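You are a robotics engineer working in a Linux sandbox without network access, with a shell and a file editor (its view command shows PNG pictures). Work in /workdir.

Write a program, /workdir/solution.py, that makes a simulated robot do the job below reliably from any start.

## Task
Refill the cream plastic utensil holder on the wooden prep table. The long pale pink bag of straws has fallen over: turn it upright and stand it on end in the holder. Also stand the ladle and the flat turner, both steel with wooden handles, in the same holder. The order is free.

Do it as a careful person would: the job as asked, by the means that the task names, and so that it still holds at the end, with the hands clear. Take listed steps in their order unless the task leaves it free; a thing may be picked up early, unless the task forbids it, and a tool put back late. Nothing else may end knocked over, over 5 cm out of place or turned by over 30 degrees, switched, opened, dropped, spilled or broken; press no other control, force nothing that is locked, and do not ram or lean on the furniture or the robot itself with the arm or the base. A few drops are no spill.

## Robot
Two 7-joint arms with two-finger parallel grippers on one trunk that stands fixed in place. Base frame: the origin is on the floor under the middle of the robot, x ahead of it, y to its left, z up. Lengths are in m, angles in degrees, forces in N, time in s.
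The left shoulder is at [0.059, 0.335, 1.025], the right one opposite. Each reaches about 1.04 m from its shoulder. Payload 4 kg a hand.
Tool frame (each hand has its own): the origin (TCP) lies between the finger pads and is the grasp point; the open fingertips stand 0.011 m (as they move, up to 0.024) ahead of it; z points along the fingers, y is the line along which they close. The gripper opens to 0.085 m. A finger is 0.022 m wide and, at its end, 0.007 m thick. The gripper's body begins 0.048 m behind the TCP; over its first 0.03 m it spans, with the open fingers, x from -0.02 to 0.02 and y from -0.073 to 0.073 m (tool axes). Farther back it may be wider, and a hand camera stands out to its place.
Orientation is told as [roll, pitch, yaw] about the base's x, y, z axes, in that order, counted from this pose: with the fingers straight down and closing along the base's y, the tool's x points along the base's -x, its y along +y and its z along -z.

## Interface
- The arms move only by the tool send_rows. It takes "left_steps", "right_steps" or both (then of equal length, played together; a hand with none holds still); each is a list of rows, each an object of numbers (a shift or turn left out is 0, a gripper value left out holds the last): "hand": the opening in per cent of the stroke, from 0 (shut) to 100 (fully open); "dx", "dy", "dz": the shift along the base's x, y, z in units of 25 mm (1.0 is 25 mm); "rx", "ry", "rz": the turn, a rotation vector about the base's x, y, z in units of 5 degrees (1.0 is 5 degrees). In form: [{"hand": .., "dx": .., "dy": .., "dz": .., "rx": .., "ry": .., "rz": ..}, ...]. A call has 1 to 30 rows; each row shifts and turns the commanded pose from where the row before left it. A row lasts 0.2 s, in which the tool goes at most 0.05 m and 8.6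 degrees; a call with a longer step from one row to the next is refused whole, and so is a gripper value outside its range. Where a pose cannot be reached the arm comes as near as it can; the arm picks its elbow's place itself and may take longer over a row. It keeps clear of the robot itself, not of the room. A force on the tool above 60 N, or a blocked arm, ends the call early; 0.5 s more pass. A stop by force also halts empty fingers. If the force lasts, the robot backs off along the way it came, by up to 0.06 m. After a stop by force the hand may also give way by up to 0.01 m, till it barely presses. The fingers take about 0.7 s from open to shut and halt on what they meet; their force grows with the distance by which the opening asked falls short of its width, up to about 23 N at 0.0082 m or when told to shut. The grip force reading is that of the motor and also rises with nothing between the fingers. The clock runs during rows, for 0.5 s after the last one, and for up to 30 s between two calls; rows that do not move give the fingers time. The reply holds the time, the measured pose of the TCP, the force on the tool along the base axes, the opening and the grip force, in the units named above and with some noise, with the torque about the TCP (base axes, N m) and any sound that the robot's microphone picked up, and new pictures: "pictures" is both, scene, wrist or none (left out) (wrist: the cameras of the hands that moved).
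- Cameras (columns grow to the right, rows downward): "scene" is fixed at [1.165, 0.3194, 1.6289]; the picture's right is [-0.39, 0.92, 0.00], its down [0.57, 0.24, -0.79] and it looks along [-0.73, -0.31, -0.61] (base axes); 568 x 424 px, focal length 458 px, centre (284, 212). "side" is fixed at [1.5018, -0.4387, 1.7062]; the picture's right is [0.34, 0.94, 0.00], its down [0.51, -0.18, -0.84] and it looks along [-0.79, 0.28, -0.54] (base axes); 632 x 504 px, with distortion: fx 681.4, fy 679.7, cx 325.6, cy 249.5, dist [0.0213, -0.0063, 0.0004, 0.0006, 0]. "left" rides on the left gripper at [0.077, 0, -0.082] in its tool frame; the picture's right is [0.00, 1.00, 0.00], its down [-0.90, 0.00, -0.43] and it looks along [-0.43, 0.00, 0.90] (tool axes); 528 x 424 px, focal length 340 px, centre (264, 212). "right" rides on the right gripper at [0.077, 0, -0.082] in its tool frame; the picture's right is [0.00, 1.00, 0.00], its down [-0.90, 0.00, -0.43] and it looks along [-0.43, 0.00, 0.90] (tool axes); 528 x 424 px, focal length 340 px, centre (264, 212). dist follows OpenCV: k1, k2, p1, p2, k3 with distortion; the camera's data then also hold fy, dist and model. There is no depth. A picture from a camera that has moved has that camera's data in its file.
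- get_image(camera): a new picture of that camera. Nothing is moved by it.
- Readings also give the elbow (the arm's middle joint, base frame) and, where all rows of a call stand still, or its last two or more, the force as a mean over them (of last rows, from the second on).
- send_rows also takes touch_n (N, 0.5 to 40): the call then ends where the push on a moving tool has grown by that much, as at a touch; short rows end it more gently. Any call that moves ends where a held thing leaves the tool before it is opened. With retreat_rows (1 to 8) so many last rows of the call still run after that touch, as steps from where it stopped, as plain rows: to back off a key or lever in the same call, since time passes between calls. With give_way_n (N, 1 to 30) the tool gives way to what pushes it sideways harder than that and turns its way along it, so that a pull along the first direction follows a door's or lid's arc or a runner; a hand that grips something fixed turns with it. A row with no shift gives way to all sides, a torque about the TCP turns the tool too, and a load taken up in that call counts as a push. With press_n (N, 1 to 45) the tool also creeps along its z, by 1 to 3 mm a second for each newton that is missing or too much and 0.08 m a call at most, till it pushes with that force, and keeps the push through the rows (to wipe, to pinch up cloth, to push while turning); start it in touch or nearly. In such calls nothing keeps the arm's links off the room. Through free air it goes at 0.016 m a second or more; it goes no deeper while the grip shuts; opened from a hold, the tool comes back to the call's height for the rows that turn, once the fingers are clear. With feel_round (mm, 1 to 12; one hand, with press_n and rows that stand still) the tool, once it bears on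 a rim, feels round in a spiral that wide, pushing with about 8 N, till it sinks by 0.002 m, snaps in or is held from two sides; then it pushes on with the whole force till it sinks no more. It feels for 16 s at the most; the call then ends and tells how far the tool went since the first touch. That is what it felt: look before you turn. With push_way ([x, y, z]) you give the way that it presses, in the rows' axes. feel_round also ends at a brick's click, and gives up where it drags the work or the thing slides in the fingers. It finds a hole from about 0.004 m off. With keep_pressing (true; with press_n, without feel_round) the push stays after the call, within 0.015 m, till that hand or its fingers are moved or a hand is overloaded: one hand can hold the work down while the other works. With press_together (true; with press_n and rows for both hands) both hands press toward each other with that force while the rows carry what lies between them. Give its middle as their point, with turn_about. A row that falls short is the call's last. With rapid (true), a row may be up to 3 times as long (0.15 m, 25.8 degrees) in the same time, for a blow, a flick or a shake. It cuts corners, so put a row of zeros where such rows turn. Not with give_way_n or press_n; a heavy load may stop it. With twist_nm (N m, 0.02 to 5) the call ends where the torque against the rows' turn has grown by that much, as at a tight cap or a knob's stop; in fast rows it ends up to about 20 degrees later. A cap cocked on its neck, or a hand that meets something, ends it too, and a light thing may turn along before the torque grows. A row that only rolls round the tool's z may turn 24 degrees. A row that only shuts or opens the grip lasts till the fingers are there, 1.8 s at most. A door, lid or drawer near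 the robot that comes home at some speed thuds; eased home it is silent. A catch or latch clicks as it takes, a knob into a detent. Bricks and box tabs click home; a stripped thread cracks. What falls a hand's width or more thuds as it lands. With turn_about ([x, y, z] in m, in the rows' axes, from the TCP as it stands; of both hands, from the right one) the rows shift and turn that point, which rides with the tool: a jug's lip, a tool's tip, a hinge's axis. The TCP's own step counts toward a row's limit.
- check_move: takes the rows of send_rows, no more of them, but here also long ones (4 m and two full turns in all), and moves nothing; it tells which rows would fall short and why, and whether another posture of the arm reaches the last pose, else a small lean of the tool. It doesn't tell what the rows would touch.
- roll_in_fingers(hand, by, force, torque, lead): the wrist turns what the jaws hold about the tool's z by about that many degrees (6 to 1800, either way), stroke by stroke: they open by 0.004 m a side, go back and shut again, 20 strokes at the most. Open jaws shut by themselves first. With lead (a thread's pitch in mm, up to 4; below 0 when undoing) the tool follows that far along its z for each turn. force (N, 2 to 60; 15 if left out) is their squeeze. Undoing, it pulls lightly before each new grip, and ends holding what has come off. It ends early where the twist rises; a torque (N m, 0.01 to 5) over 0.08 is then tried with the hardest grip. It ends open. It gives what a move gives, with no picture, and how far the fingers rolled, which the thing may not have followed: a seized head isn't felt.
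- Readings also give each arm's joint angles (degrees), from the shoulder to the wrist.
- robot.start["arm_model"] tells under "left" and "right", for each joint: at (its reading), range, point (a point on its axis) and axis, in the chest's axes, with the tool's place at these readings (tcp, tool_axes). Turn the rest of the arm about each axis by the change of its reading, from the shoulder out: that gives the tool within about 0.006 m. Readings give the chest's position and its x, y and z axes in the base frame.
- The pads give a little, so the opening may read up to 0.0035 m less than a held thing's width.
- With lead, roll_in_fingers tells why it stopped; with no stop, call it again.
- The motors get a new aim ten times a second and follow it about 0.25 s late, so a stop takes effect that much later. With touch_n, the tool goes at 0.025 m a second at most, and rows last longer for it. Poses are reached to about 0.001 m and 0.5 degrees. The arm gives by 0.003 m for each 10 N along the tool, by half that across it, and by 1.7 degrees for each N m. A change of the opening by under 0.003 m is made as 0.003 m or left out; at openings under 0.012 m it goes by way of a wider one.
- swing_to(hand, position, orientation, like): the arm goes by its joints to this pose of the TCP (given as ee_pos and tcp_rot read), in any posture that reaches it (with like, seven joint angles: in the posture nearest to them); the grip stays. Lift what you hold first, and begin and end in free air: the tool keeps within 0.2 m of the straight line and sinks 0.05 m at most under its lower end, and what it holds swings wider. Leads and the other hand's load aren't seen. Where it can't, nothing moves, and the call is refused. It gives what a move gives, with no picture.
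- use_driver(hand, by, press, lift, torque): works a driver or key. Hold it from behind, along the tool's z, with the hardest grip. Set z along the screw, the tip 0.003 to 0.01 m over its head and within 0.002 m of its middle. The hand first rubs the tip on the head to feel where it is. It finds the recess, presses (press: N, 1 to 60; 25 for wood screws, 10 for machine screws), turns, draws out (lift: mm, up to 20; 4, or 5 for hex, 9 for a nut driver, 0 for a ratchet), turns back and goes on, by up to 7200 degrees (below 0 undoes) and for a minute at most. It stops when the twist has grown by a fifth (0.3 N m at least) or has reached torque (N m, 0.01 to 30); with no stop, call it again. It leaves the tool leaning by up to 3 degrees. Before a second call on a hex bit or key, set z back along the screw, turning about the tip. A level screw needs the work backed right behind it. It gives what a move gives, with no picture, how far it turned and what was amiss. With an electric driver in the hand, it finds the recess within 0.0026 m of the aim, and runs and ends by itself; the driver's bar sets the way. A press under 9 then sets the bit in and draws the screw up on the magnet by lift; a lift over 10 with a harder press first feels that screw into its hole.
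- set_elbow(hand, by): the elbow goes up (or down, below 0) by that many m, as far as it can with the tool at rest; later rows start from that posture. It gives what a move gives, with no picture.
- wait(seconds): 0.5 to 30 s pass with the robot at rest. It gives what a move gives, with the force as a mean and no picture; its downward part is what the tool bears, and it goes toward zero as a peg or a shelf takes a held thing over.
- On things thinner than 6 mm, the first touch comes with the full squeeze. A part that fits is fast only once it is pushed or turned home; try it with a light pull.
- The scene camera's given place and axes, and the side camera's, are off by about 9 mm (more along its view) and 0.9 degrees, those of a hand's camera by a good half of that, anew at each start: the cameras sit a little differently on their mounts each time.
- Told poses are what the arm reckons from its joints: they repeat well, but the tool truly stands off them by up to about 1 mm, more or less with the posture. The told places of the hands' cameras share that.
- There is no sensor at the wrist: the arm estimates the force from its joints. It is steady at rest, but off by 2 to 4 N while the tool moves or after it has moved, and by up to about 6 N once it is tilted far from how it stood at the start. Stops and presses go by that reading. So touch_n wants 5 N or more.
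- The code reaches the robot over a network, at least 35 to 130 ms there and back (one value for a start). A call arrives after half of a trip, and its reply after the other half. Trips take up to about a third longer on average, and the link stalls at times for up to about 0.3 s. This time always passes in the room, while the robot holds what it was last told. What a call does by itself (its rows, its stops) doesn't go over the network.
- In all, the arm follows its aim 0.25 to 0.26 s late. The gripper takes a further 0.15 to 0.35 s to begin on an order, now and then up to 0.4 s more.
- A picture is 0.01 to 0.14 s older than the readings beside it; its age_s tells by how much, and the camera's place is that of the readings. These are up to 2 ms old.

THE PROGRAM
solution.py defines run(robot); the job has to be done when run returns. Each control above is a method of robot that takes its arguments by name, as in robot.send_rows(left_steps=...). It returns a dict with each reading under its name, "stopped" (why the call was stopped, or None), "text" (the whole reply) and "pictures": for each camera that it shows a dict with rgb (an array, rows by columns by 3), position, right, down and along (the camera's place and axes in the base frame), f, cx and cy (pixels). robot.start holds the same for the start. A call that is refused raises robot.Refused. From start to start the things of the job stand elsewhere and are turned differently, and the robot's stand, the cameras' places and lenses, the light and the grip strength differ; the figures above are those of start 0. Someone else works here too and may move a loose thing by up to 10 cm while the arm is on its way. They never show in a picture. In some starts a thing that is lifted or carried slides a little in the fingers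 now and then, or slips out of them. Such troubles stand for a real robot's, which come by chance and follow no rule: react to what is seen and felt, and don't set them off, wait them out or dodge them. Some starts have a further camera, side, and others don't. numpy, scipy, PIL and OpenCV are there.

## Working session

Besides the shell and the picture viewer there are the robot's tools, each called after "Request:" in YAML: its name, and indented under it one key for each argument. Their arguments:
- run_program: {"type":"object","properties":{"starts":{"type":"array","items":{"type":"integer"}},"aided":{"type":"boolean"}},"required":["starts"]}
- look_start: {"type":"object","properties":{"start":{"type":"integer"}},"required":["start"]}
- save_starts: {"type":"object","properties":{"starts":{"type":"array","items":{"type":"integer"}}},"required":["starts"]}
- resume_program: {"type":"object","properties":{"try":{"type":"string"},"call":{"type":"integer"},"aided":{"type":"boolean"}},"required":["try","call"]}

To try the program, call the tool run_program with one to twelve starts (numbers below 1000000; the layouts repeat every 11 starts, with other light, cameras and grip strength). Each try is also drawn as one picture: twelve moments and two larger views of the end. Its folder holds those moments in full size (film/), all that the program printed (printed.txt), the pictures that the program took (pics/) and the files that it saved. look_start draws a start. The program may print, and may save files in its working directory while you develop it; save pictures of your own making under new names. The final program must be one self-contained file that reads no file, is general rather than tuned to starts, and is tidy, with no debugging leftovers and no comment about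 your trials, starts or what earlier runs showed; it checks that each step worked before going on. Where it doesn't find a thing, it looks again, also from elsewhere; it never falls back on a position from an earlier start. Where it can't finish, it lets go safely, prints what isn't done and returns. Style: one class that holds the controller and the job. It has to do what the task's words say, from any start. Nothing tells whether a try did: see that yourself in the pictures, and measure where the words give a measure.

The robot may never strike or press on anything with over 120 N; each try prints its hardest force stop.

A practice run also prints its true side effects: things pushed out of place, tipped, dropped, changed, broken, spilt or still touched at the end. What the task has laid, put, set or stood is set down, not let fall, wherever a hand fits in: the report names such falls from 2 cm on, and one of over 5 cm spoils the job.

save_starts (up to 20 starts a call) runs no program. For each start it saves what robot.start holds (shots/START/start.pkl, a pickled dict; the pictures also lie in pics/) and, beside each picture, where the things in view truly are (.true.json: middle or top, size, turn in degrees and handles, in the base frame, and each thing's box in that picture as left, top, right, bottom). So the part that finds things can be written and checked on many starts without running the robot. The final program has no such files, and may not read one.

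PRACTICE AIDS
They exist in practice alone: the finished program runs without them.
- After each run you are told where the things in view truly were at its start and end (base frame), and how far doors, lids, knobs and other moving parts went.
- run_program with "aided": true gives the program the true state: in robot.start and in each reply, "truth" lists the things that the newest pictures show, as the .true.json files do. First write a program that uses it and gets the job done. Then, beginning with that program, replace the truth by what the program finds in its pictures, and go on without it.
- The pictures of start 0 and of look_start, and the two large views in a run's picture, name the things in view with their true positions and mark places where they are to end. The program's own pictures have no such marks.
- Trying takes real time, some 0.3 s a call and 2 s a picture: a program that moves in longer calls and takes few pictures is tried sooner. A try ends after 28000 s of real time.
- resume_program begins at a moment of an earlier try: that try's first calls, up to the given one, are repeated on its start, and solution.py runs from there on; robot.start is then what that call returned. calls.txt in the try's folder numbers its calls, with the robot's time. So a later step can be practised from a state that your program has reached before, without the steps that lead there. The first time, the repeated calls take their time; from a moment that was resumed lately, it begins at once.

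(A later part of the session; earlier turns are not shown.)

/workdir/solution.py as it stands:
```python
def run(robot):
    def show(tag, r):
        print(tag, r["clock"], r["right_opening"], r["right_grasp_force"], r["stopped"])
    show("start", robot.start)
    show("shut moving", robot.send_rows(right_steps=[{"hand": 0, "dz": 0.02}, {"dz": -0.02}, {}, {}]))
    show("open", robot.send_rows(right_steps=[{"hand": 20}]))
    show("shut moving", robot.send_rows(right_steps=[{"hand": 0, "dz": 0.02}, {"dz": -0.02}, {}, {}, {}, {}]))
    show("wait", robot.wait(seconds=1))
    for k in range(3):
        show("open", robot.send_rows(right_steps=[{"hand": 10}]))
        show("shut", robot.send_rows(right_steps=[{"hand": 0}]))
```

```bash
cd /workdir/dev; wc -l p*.py build.py; cat build.py; cat p0_head.py
```

```text
  240 p0_head.py
  263 p1_move.py
  399 p2_see.py
  141 p3_plan.py
  229 p4_job.py
   24 build.py
 1296 total
"""python3 build.py final | dev [skip names...]"""
import sys,os
d=os.path.dirname(os.path.abspath(__file__))
def source(mode,skip=()):
    s=''.join(open(f'{d}/{p}.py').read() for p in ('p0_head','p1_move','p2_see','p3_plan','p4_job'))
    if mode=='final': return ''.join(l for l in s.splitlines(True) if '# DEV' not in l and not l.startswith('#DEV'))
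    return s+f'''

SKIP={tuple(skip)!r}
def dev_run(robot):
    import sys, pickle, builtins, traceback
    out=open('trace.txt','w'); said=[]
    def pr(*a):
        builtins.print(*a,file=out,flush=True)
        if not str(a[0]).isdigit(): builtins.print(int(job.now['clock']),str(a[0])[:150])
    globals()['print']=pr
    job=Refill(robot)
    try: job.work()
    except Exception: builtins.print(traceback.format_exc()[-900:])
    finally:
        job.trace('real',__import__('time').time()-job.began)
        pickle.dump(dict(log=job.log,mount=job.mount_error,start=robot.start,table=job.table,clutter=job.clutter,edge=job.table_edge),open('log.pkl','wb'))
'''
if __name__=='__main__': open(d+'/../solution.py','w').write(source(sys.argv[1],sys.argv[2:]))
"""Refill the utensil holder: stand the bag of straws, the ladle and the turner in it.

Poses are 4x4 matrices in the base frame. A thing's own frame has its origin at the end it is to
stand on, z toward its other end, x out of its flat face and y across its width. The holder's
frame lies in the middle of its underside, with x along its length.
"""
import itertools

import cv2
import numpy as np
from scipy import ndimage, optimize, spatial
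from scipy.spatial.transform import Rotation, Slerp

X, Y, Z = np.eye(3)
HANDS = ("left", "right")
OTHER = {"left": "right", "right": "left"}
FINGERS_DOWN = np.diag([-1.0, 1.0, -1.0])
STROKE = 0.085
TOUCH = 6
CELL = 0.0025
WAYPOINTS = 12


def box(x, y, z):
    """Corners of the box that spans the three ranges."""
    return np.array(list(itertools.product(x, y, z)), float)


def ring(radius, x, z):
    """A circle in the plane of a thing's flat face, at the given x and round the given z."""
    angle = np.linspace(0, 2 * np.pi, 20, endpoint=False)
    return np.c_[np.full(20, x), radius * np.cos(angle), z + radius * np.sin(angle)]


def rounded(half_x, half_y, radius, z):
    """A level rectangle with rounded corners."""
    angle = np.radians([90 * k + a for k in range(4) for a in (0.1, 30, 60, 89.9)])
    way = np.c_[np.cos(angle), np.sin(angle)]
    return np.c_[np.sign(way) * [half_x - radius, half_y - radius] + radius * way, np.full(16, z)]


USUAL_TABLE_HEIGHT = 0.78
RIM, FLOOR = 0.21, 0.004
OUTER, INNER = np.array([0.075, 0.05]), np.array([0.071, 0.046])
LENGTH = {"bag": 0.19, "ladle": 0.284, "turner": 0.30}
HANDLE_LENGTH = 0.1

# Each thing as a list of convex parts. A utensil's parts are its handle, shaft and head.
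PARTS = {
    "holder": [np.r_[rounded(*OUTER, 0.008, 0), rounded(*OUTER, 0.008, RIM)],
               rounded(*INNER, 0.004, RIM)],
    "bag": [np.r_[box((-0.016, 0.016), (-0.028, 0.028), (0, 0.11)),
                  box((-0.011, 0.011), (-0.023, 0.023), (0.19,))]],
    "ladle": [box((-0.004, 0.004), (-0.009, 0.009), (0.184, 0.284)),
              box((-0.001, 0.001), (-0.004, 0.004), (0.064, 0.184)),
              np.r_[ring(0.034, 0.022, 0.034), ring(0.028, 0.007, 0.034),
                    ring(0.012, -0.004, 0.034)]],
    "turner": [box((-0.004, 0.004), (-0.009, 0.009), (0.2, 0.3)),
               box((-0.001, 0.001), (-0.004, 0.004), (0.074, 0.2)),
               box((-0.003, -0.001), (-0.033, 0.033), (0, 0.074))],
}


def unit(vector):
    return vector / np.linalg.norm(vector, axis=-1, keepdims=True)


def shift(vector):
    pose = np.eye(4)
    pose[:3, 3] = vector
    return pose


def turn(axis, degrees, about=(0, 0, 0)):
    """The motion that turns about an axis through a point."""
    pose = np.eye(4)
    pose[:3, :3] = Rotation.from_rotvec(np.radians(degrees) * unit(axis)).as_matrix()
    pose[:3, 3] = about - pose[:3, :3] @ about
    return pose


def frame(origin, z, x):
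    """The pose with the given origin and z, and its x as near to the given one as can be."""
    z = unit(z)
    x = unit(x - z * (x @ z))
    pose = shift(origin)
    pose[:3, :3] = np.c_[x, np.cross(z, x), z]
    return pose


def level(degrees):
    return np.array([np.cos(np.radians(degrees)), np.sin(np.radians(degrees)), 0])


def bearing(vector):
    return np.degrees(np.arctan2(vector[1], vector[0]))


def place(pose, points):
    return points @ pose[:3, :3].T + pose[:3, 3]


def raised(pose, height):
    return shift(height * Z) @ pose


def between(start, end):
    """The pose of one frame as seen from another."""
    return np.linalg.inv(start) @ end


def difference(start, end):
    """The shift and the rotation vector that lead from one pose to another."""
    spin = Rotation.from_matrix(end[:3, :3] @ start[:3, :3].T).as_rotvec()
    return end[:3, 3] - start[:3, 3], spin


def apart(start, end):
    """How far two poses differ, a radian counting as 0.15 m."""
    move, spin = difference(start, end)
    return np.linalg.norm(move) + 0.15 * np.linalg.norm(spin)


def blend(start, end, share):
    move, spin = difference(start, end)
    pose = shift(start[:3, 3] + share * move)
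    pose[:3, :3] = Rotation.from_rotvec(share * spin).as_matrix() @ start[:3, :3]
    return pose


def project(view, points):
    """Pixel positions of base-frame points; those behind the camera land far outside."""
    local = (points - view["pose"][:3, 3]) @ view["pose"][:3, :3]
    pixels = view["centre"] + view["f"] * local[..., :2] / np.maximum(local[..., 2:], 1e-3)
    return np.clip(pixels, -5000, 5000).astype(np.float32)


def sample(image, pixels):
    """The image's values at a 2-d array of pixel positions, zero outside it."""
    return cv2.remap(image, pixels.astype(np.float32), None, cv2.INTER_LINEAR)


def silhouette(view, points):
    """The mask of the points' convex hull in a view."""
    mask = np.zeros(view["rgb"].shape[:2], np.uint8)
    cv2.fillConvexPoly(mask, cv2.convexHull(np.int32(project(view, points) * 8)), 1, shift=3)
    return mask


def fingertip(opening):
    """How far the fingertips stand ahead of the TCP; they swing forward as they shut."""
    return min(0.024, np.sqrt(0.0572 ** 2 - (opening / 2 - 0.005) ** 2) - 0.032)


def gripper_boxes(opening):
    """Boxes round a hand, as (low corner, high corner) in the tool frame."""
    half, tip = opening / 2, fingertip(opening)
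    spans = [(-0.011, 0.011, half + 0.013, tip - 0.036, tip),
             (-0.018, 0.018, half + 0.021, tip - 0.044, tip - 0.036),
             (-0.020, 0.020, 0.8 * half + 0.037, -0.045, tip - 0.044),
             (-0.020, 0.020, 0.4 * half + 0.058, -0.098, -0.045),
             (-0.036, 0.036, 0.038, -0.310, -0.078),
             (-0.055, -0.03, 0.022, -0.128, -0.080),
             (0.0300, 0.099, 0.022, -0.132, -0.076),
             (0.0300, 0.086, 0.046, -0.172, -0.138)]
    return np.array([[(x0, -y, z0), (x1, y, z1)] for x0, x1, y, z0, z1 in spans])


def clearance(tool, opening, points):
    """The distance from a hand to the nearest of the points, up to 0.1 m."""
    local = place(np.linalg.inv(tool), points)
    local = local[(np.abs(local - [0, 0, -0.14]) < [0.2, 0.18, 0.27]).all(1), None]
    low, high = gripper_boxes(opening).transpose(1, 0, 2)
    outside = np.maximum(low - local, local - high)
    gaps = np.linalg.norm(np.maximum(outside, 0), axis=2) + np.minimum(outside.max(2), 0)
    return gaps.min(initial=0.1)


def surface(parts):
    """Points along the edges of convex parts."""
    points = [np.linspace(a, b, 2 + int(np.linalg.norm(a - b) / 0.008))
              for part in parts for face in part[spatial.ConvexHull(part).simplices]
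              for a, b in itertools.combinations(face, 2)]
    points = np.concatenate(points)
    return points[np.unique(np.rint(points / 0.006), axis=0, return_index=True)[1]]


def detours(start, route, body, shoulder):
    """Variants of a route, each with a cost.

    They turn sooner or later, bend toward the shoulder, and keep the body's lowest point up.
    """
    shares = np.linspace(0, 1, WAYPOINTS + 1)[1:]
    inward = np.sin(np.pi * shares)[:, None] * unit((shoulder - route[:, :3, 3]) * [1, 1, 0])
    spins = Slerp([0, *shares], Rotation.from_matrix([start[:3, :3], *route[:, :3, :3]]))
    first, last = (place(pose, body)[:, 2].min() for pose in (start, route[-1]))
    ramps = np.minimum(first + 0.4 * shares, last + 0.4 * (1 - shares))
    summits = ((min(first, last) - 0.1, 0.04), (max(first, last), 0), (max(first, last) + 0.06, 0.06))
    for haste in (1, 0.65, 1.5):
        turned = route.copy()
        turned[:, :3, :3] = spins(shares ** haste).as_matrix()
        lowest = (turned[:, 2, :3] @ body.T).min(1) + turned[:, 2, 3]
        for (summit, toll), pull in itertools.product(summits, (0, 0.07, 0.14)):
            poses = turned.copy()
            poses[:, :3, 3] += pull * inward + np.outer((ramps.clip(None, summit) - lowest).clip(0), Z)
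            yield poses, toll + pull + 0.04 * (haste != 1)


def distance_field(obstacles):
    """A function that tells, to about a centimetre, how far points are from the obstacles."""
    def index(points):
        cells = np.rint((points - [0.1, -0.9, 0.7]) / 0.01).astype(int).clip(0, np.array(free.shape) - 1)
        return tuple(np.moveaxis(cells, -1, 0))

    free = np.ones((90, 180, 55), bool)
    free[index(obstacles)] = False
    field = ndimage.distance_transform_edt(free, 0.01)
    return lambda points: field[index(points)]


SURFACE = {name: surface(PARTS[name]) for name in LENGTH}
SURFACE["holder"] = np.concatenate([
    np.linspace(a, b, 2 + int(np.linalg.norm(a - b) / 0.008)) for z in np.linspace(0, RIM, 11)
    for a, b in zip(rounded(*OUTER, 0.008, z), np.roll(rounded(*OUTER, 0.008, z), 1, 0))])
HAND_CORNERS = np.concatenate([box(*span.T) for span in (*gripper_boxes(STROKE), gripper_boxes(0)[0])])
CAMERA_MOUNT = frame((0.077, 0, -0.082), np.array([-0.43, 0, 0.903]), Y)

# How far the fingers open to take a thing, and how high the hand hovers over it and lifts it.
APPROACH = {"bag": STROKE, "ladle": 0.045, "turner": 0.045}
HOVER = 0.25
ENTRY = RIM + 0.035
LEAVE = 0.13

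# Pinched by its top, the soft bag hangs like this in the tool frame once the hand is tilted.
BAG_GRIP = turn(Y, -40) @ frame(0.171 * Z, -Z, -X)

# The left hand's tour over the table as (position, yaw, pitch); the right hand mirrors it.
TOUR = [((0.45, 0.38, 1.18), 30, 0), ((0.52, 0.20, 1.15), 90, 0), ((0.56, 0.30, 1.17), 170, 15),
        ((0.50, 0.22, 1.17), 250, 0), ((0.47, 0.19, 1.17), 195, -8)]
REST = [-12, 14, -8, 66, 2, 100, 150]
```

```bash
cd /workdir/dev; cat p1_move.py
```

```text
class Refill:
    """Finds the things, plans and makes the arms' moves, and sees the job through."""

    def __init__(self, robot):
        self.robot = robot
        self.now = dict(robot.start)
        self.arms = {hand: {key: np.array(value) for key, value in model.items()}
                     for hand, model in robot.start["arm_model"].items()}
        self.mount_error = {camera: np.eye(4) for camera in (*HANDS, "scene")}
        self.table = USUAL_TABLE_HEIGHT
        self.cells = np.mgrid[0.25:0.9:CELL, -0.8:0.8:CELL, :1].reshape(3, -1, 640).transpose(1, 2, 0)
        self.table_edge = None
        self.clutter = np.empty((0, 3))
        self.holder = None
        self.lying = {}
        self.standing = {}
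        self.holding = None
        self.trail = []
        self.log = []  # DEV
        self.began = __import__("time").time()  # DEV

    def trace(self, *words):  # DEV
        print("%.0f" % self.now["clock"], *[np.round(w, 3) if isinstance(w, (float, np.floating, np.ndarray)) else w for w in words])  # DEV
#DEV
    # ---------------------------------------------------------------- moving

    def pose(self, hand):
        pose = shift(self.now[hand + "_ee_pos"])
        angles = Rotation.from_euler("xyz", self.now[hand + "_tcp_rot"], degrees=True)
        pose[:3, :3] = angles.as_matrix() @ FINGERS_DOWN
        return pose

    def joints(self, hand):
        return np.array(self.now[hand + "_joint angles"], float)

    def opening(self, hand):
        return self.now[hand + "_opening"]

    def rows(self, hand, poses):
        """The rows that lead a hand from where it is through the poses."""
        rows = []
        for start, end in zip([self.pose(hand), *poses], poses):
            move, spin = difference(start, end)
            values = np.r_[move / 0.025, np.degrees(spin) / 5].tolist()
            rows.append(dict(zip(("dx", "dy", "dz", "rx", "ry", "rz"), values)))
        return rows

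    def in_reach(self, hand, poses):
        reply = self.robot.check_move(**{hand + "_steps": self.rows(hand, list(poses))})
        if "fall short" in reply["text"]: self.trace("short", reply["text"])  # DEV
        return "fall short" not in reply["text"]

    def play(self, paths, pace, opening=None, **options):
        """Lead each hand through its poses in even steps. Returns why it was stopped, or None."""
        steps = {}
        for hand, poses in paths.items():
            poses = [self.pose(hand), *poses]
            run = np.cumsum([0] + [max(np.linalg.norm(move) / 0.05, np.linalg.norm(spin) / 0.15, 1e-6)
                                   for move, spin in map(difference, poses, poses[1:])])
            marks = np.linspace(0, run[-1], int(run[-1] / pace) + 2)[1:]
            legs = np.clip(np.searchsorted(run, marks), 1, len(run) - 1)
            steps[hand] = [blend(poses[i - 1], poses[i], (mark - run[i - 1]) / (run[i] - run[i - 1]))
                           for i, mark in zip(legs, marks)]
        count = max(map(len, steps.values())) + 1
        for first in range(0, count, 30):
            rows = {hand + "_steps": self.rows(hand, (poses + poses[-1:] * count)[:count][first:][:30])
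                    for hand, poses in steps.items()}
            if opening is not None:
                for hand_rows in rows.values():
                    hand_rows[0]["hand"] = 100 * opening / STROKE
            self.now.update(self.robot.send_rows(**rows, **options))
            if self.now["stopped"]:
                self.trace("stopped", self.now["stopped"][:110])  # DEV
                return self.now["stopped"]
        return None

    def move(self, hand, poses, pace=0.85, opening=None):
        """Move through free air; anything but a clean arrival is an error."""
        if not self.in_reach(hand, poses):
            raise RuntimeError("the arm cannot go the planned way")
        if self.holding:
            self.trail += [self.pose(hand), *poses[:-1]]
        stopped = self.play({hand: poses}, pace, opening)
        self.trace("  moved", hand, self.pose(hand)[:3, 3], self.joints(hand).round(), self.opening(hand))  # DEV
        if stopped or np.linalg.norm(difference(self.pose(hand), poses[-1])[0]) > 0.01:
            raise RuntimeError(stopped or "the hand fell short")

    def feel(self, hand, pose):
        """Move slowly to a pose. Returns how far from it a touch has stopped the hand."""
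        for force in (TOUCH, TOUCH + 2, TOUCH + 2):
            before = self.pose(hand)
            stopped = self.play({hand: [pose]}, 0.1, touch_n=force)
            if not stopped or np.linalg.norm(difference(before, self.pose(hand))[0]) < 0.004:
                break
            if np.linalg.norm(difference(self.pose(hand), pose)[0]) < 0.02:
                break
        self.trace("  felt", hand, self.pose(hand)[:3, 3], difference(self.pose(hand), pose)[0], self.now[hand + "_force"])  # DEV
        return np.linalg.norm(difference(self.pose(hand), pose)[0])

    def grip(self, hand, opening):
        self.now.update(self.robot.send_rows(**{hand + "_steps": [{"hand": 100 * opening / STROKE}]}))
        self.trace("  grip", hand, opening, self.opening(hand), self.now[hand + "_grasp_force"])  # DEV

    @staticmethod
    def tour_pose(hand, position, yaw, pitch):
        pose = turn(Z, yaw, position) @ frame(position, -Z, -X) @ turn(Y, pitch)
        mirror = np.diag([1, 1 if hand == "left" else -1, 1, 1])
        return mirror @ pose @ mirror

    def rise(self, hand):
        """Lift a hand above everything on the table."""
        pose = self.pose(hand)
        if pose[2, 3] < self.table + 0.34:
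            self.play({hand: [raised(pose, self.table + 0.36 - pose[2, 3])]}, 0.85)

    def travel(self, hand, goals, keep_off=()):
        """Take an empty hand to the best of some (pose, cost) where it is clear of given points."""
        other = spatial.cKDTree(self.way_so_far(OTHER[hand])["swept"])
        avoided = spatial.cKDTree(np.array([*other.data, *keep_off]))
        options = [([goal], cost, {}) for goal, cost in goals
                   if avoided.query(place(goal, np.outer([0, -0.1, -0.2, -0.3], Z)))[0].min() > 0.18]
        for way in self.extend([self.way_so_far(hand)], lambda _: options):
            if apart(self.pose(hand), way["end"]) < 0.02:
                return True
            if (other.query(way["swept"][6:])[0].min() > 0.15 and avoided.query(way["swept"][-6:])[0].min() > 0.17
                    and self.in_reach(hand, way["legs"][0])):
                return not self.play({hand: way["legs"][0]}, 0.85, STROKE)
        return False

    def rest(self):
        """Bring the empty hands to their own sides, with the arms in their most relaxed posture."""
        for hand in HANDS:
            self.rise(hand)
        for hand in sorted(HANDS, key=lambda hand: -abs(self.pose(hand)[1, 3])):
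            goal = self.tour_pose(hand, *TOUR[0])
            if not self.travel(hand, [(goal, 0)]) or np.abs(self.joints(hand) - REST).max() > 35:
                angles = Rotation.from_matrix(goal[:3, :3] @ FINGERS_DOWN).as_euler("xyz", True)
                self.now.update(self.robot.swing_to(hand=hand, position=goal[:3, 3].tolist(),
                                                    orientation=angles.tolist(), like=REST))
            if self.opening(hand) < STROKE - 0.003:
                self.grip(hand, STROKE)

    # ---------------------------------------------------------------- the arms' reach

    def chain(self, hand, joints):
        """For rows of joint angles: a point on each axis, the axes, and the tool's pose."""
        arm = self.arms[hand]
        spin = np.tile(np.eye(3), (len(joints), 1, 1))
        offset = np.array(self.robot.start["chest position"])
        points, axes = [], []
        for angle, point, axis in zip(np.radians(joints - arm["at"]).T, arm["point"], unit(arm["axis"])):
            points.append(spin @ point + offset)
            axes.append(spin @ axis)
            spin = spin @ Rotation.from_rotvec(np.outer(angle, axis)).as_matrix()
            offset = points[-1] - spin @ point
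        tool = np.tile(np.eye(4), (len(joints), 1, 1))
        tool[:, :3, :3], tool[:, :3, 3] = spin @ arm["tool_axes"].T, spin @ arm["tcp"] + offset
        return np.stack(points, 1), np.stack(axes, 1), tool

    def reach_step(self, hand, joints, targets, wish=0):
        """The change of the joints, nearest to the wished one, that takes the tool to the targets.

        Also returns how far the tool is from them now.
        """
        points, axes, tool = self.chain(hand, joints)
        twist = Rotation.from_matrix(targets[:, :3, :3] @ tool[:, :3, :3].transpose(0, 2, 1))
        error = np.c_[(targets - tool)[:, :3, 3], 0.3 * twist.as_rotvec()]
        slopes = np.concatenate([np.cross(axes, tool[:, None, :3, 3] - points), 0.3 * axes], 2)
        gram = slopes.transpose(0, 2, 1) @ slopes + 1e-4 * np.eye(6)
        wish = np.radians(wish + 0 * joints)[..., None]
        change = wish + slopes @ np.linalg.solve(gram, error[..., None] - slopes.transpose(0, 2, 1) @ wish)
        return np.degrees(change[..., 0]), np.linalg.norm(error, axis=1)

    def postures(self, hand, joints, goals):
        """For each row of joint angles, the nearest posture that reaches its goal, or comes near it."""
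        low, high = self.arms[hand]["range"].T
        end = joints.copy()
        for _ in range(25):
            change = self.reach_step(hand, end, goals, 0.3 * (joints - end) * (np.arange(7) < 6))[0]
            end += change * np.minimum(1, 20 / np.abs(change).max(1, keepdims=True).clip(1))
            end[:, 6] = (end[:, 6] + 180) % 360 - 180
            end[:, :6] = end[:, :6].clip(low[:6], high[:6])
        return end

    def skeleton(self, hand, joints):
        """For rows of joint angles: six points from the elbow to the TCP."""
        points, _, tool = self.chain(hand, joints)
        elbow, wrist, tcp = points[:, 3], points[:, 5], tool[:, :3, 3]
        return np.stack([elbow, (elbow + wrist) / 2, wrist, (2 * wrist + tcp) / 3,
                         (wrist + 2 * tcp) / 3, tcp], 1)

    def follow(self, hand, joints, paths):
        """Foresee how an arm tracks each of many paths, moving its joints as little as it can.

        Returns the last joint angles, a cost for the strain on the way (infinite where the arm
        fails or comes near the trunk or the table) and the points that the arm sweeps.
        """
        low, high = self.arms[hand]["range"].T
        strain, swept = np.zeros(len(paths)), []
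        for targets in paths.transpose(1, 0, 2, 3):
            for share in (1 / 3, 1 / 2, 1, 1, 1):
                change, miss = self.reach_step(hand, joints, targets)
                joints = np.clip(joints + share * change, low, high)
            spare = np.minimum(joints - low, high - joints)
            room = np.minimum(spare.min(1), (joints[:, 3] - low[3]) / 2)
            arm = self.skeleton(hand, joints)
            sound = ((miss < 0.003) & (room > 3) & (arm[:, :3, 2].min(1) > self.table + 0.25)
                     & (np.linalg.norm(arm[..., :2], axis=2).min(1) > 0.11))
            cost = np.maximum(0, 1 - room / 20) ** 2 + 3 * np.maximum(0, self.table + 0.45 - arm[:, 0, 2])
            strain = np.maximum(strain, np.where(sound, cost, np.inf))
            swept.append(arm)
        return joints, strain, np.concatenate(swept, 1)

    def way_so_far(self, hand):
        """The empty way, which begins and ends where the hand is."""
        return {"hand": hand, "end": self.pose(hand), "joints": self.joints(hand), "legs": [],
                "swept": self.skeleton(hand, self.joints(hand)[None])[0], "cost": 0}

    def extend(self, ways, options, held=None):
        """Lengthen ways of one hand by a leg that the arm can follow and that touches nothing.

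        options(way) lists (poses, cost, notes): the hand travels to the first of the poses and
        then passes straight through the others. Returns the best few new ways, cheapest first.
        """
        trials = [dict(way, **notes, start=way["end"], poses=np.array(poses), cost=way["cost"] + cost)
                  for way in ways for poses, cost, notes in options(way)]
        if not trials:
            return []
        hand, joints = ways[0]["hand"], np.array([trial["joints"] for trial in trials])
        straight = np.array([trial["poses"] for trial in trials])
        ends = self.postures(hand, joints, straight[:, 0])
        effort = np.abs(ends - joints).max(1) / 600
        outlook = self.follow(hand, ends, straight)[1] + effort + [trial["cost"] for trial in trials]
        candidates = []
        for i in np.argsort(outlook)[:min(16, np.isfinite(outlook).sum())]:
            route = self.chain(hand, np.linspace(joints[i], ends[i], WAYPOINTS + 1)[1:])[2]
            route[-1] = straight[i, 0]
            trial = trials[i]
            trial["body"] = np.r_[HAND_CORNERS, place(trial["grip"], SURFACE[held][::3])] if held else HAND_CORNERS
            for poses, toll in detours(trial["start"], route, trial["body"], self.arms[hand]["point"][1]):
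                candidates.append((i, np.r_[poses, straight[i, 1:]], trial["cost"] + effort[i] + toll))
        if not candidates:
            return []
        origins, paths, costs = map(np.array, zip(*candidates))
        ends, strain, swept = self.follow(hand, joints[origins], paths)
        distance = distance_field(self.obstacles(held))
        best = {}
        for k in np.argsort(costs + strain)[:np.isfinite(strain).sum()]:
            way = trials[origins[k]]
            if origins[k] not in best and self.is_clear(way, paths[k, :WAYPOINTS], distance):
                best[origins[k]] = dict(way, end=paths[k, -1], joints=ends[k], cost=costs[k] + strain[k],
                                        legs=way["legs"] + [paths[k]], swept=np.r_[way["swept"], swept[k]])
        if held and getattr(self, "diag", 0): print(*[(hand, trials[i].get("shape"), round(bearing(straight[i, 0, :3, 2])), round(outlook[i], 2), int(np.isfinite(strain[origins == i]).sum()), round(best[i]["cost"], 2) if i in best else None, joints[i].round(), self.postures(hand, joints[i][None], straight[i, :1])[0].round()) for i in dict.fromkeys(origins)], sep="\n")  # DEV
        return list(best.values())

    @staticmethod
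    def is_clear(way, route, distance):
        """Whether the hand, and what it holds, keep their distance from the obstacles on a route."""
        points = np.array([place(pose, way["body"]) for pose in (way["start"], *route)])
        gaps = distance(np.concatenate([points, (points[1:] + points[:-1]) / 2])).min(1)
        return gaps.min() >= min(0.025, gaps[0], gaps[WAYPOINTS])
```

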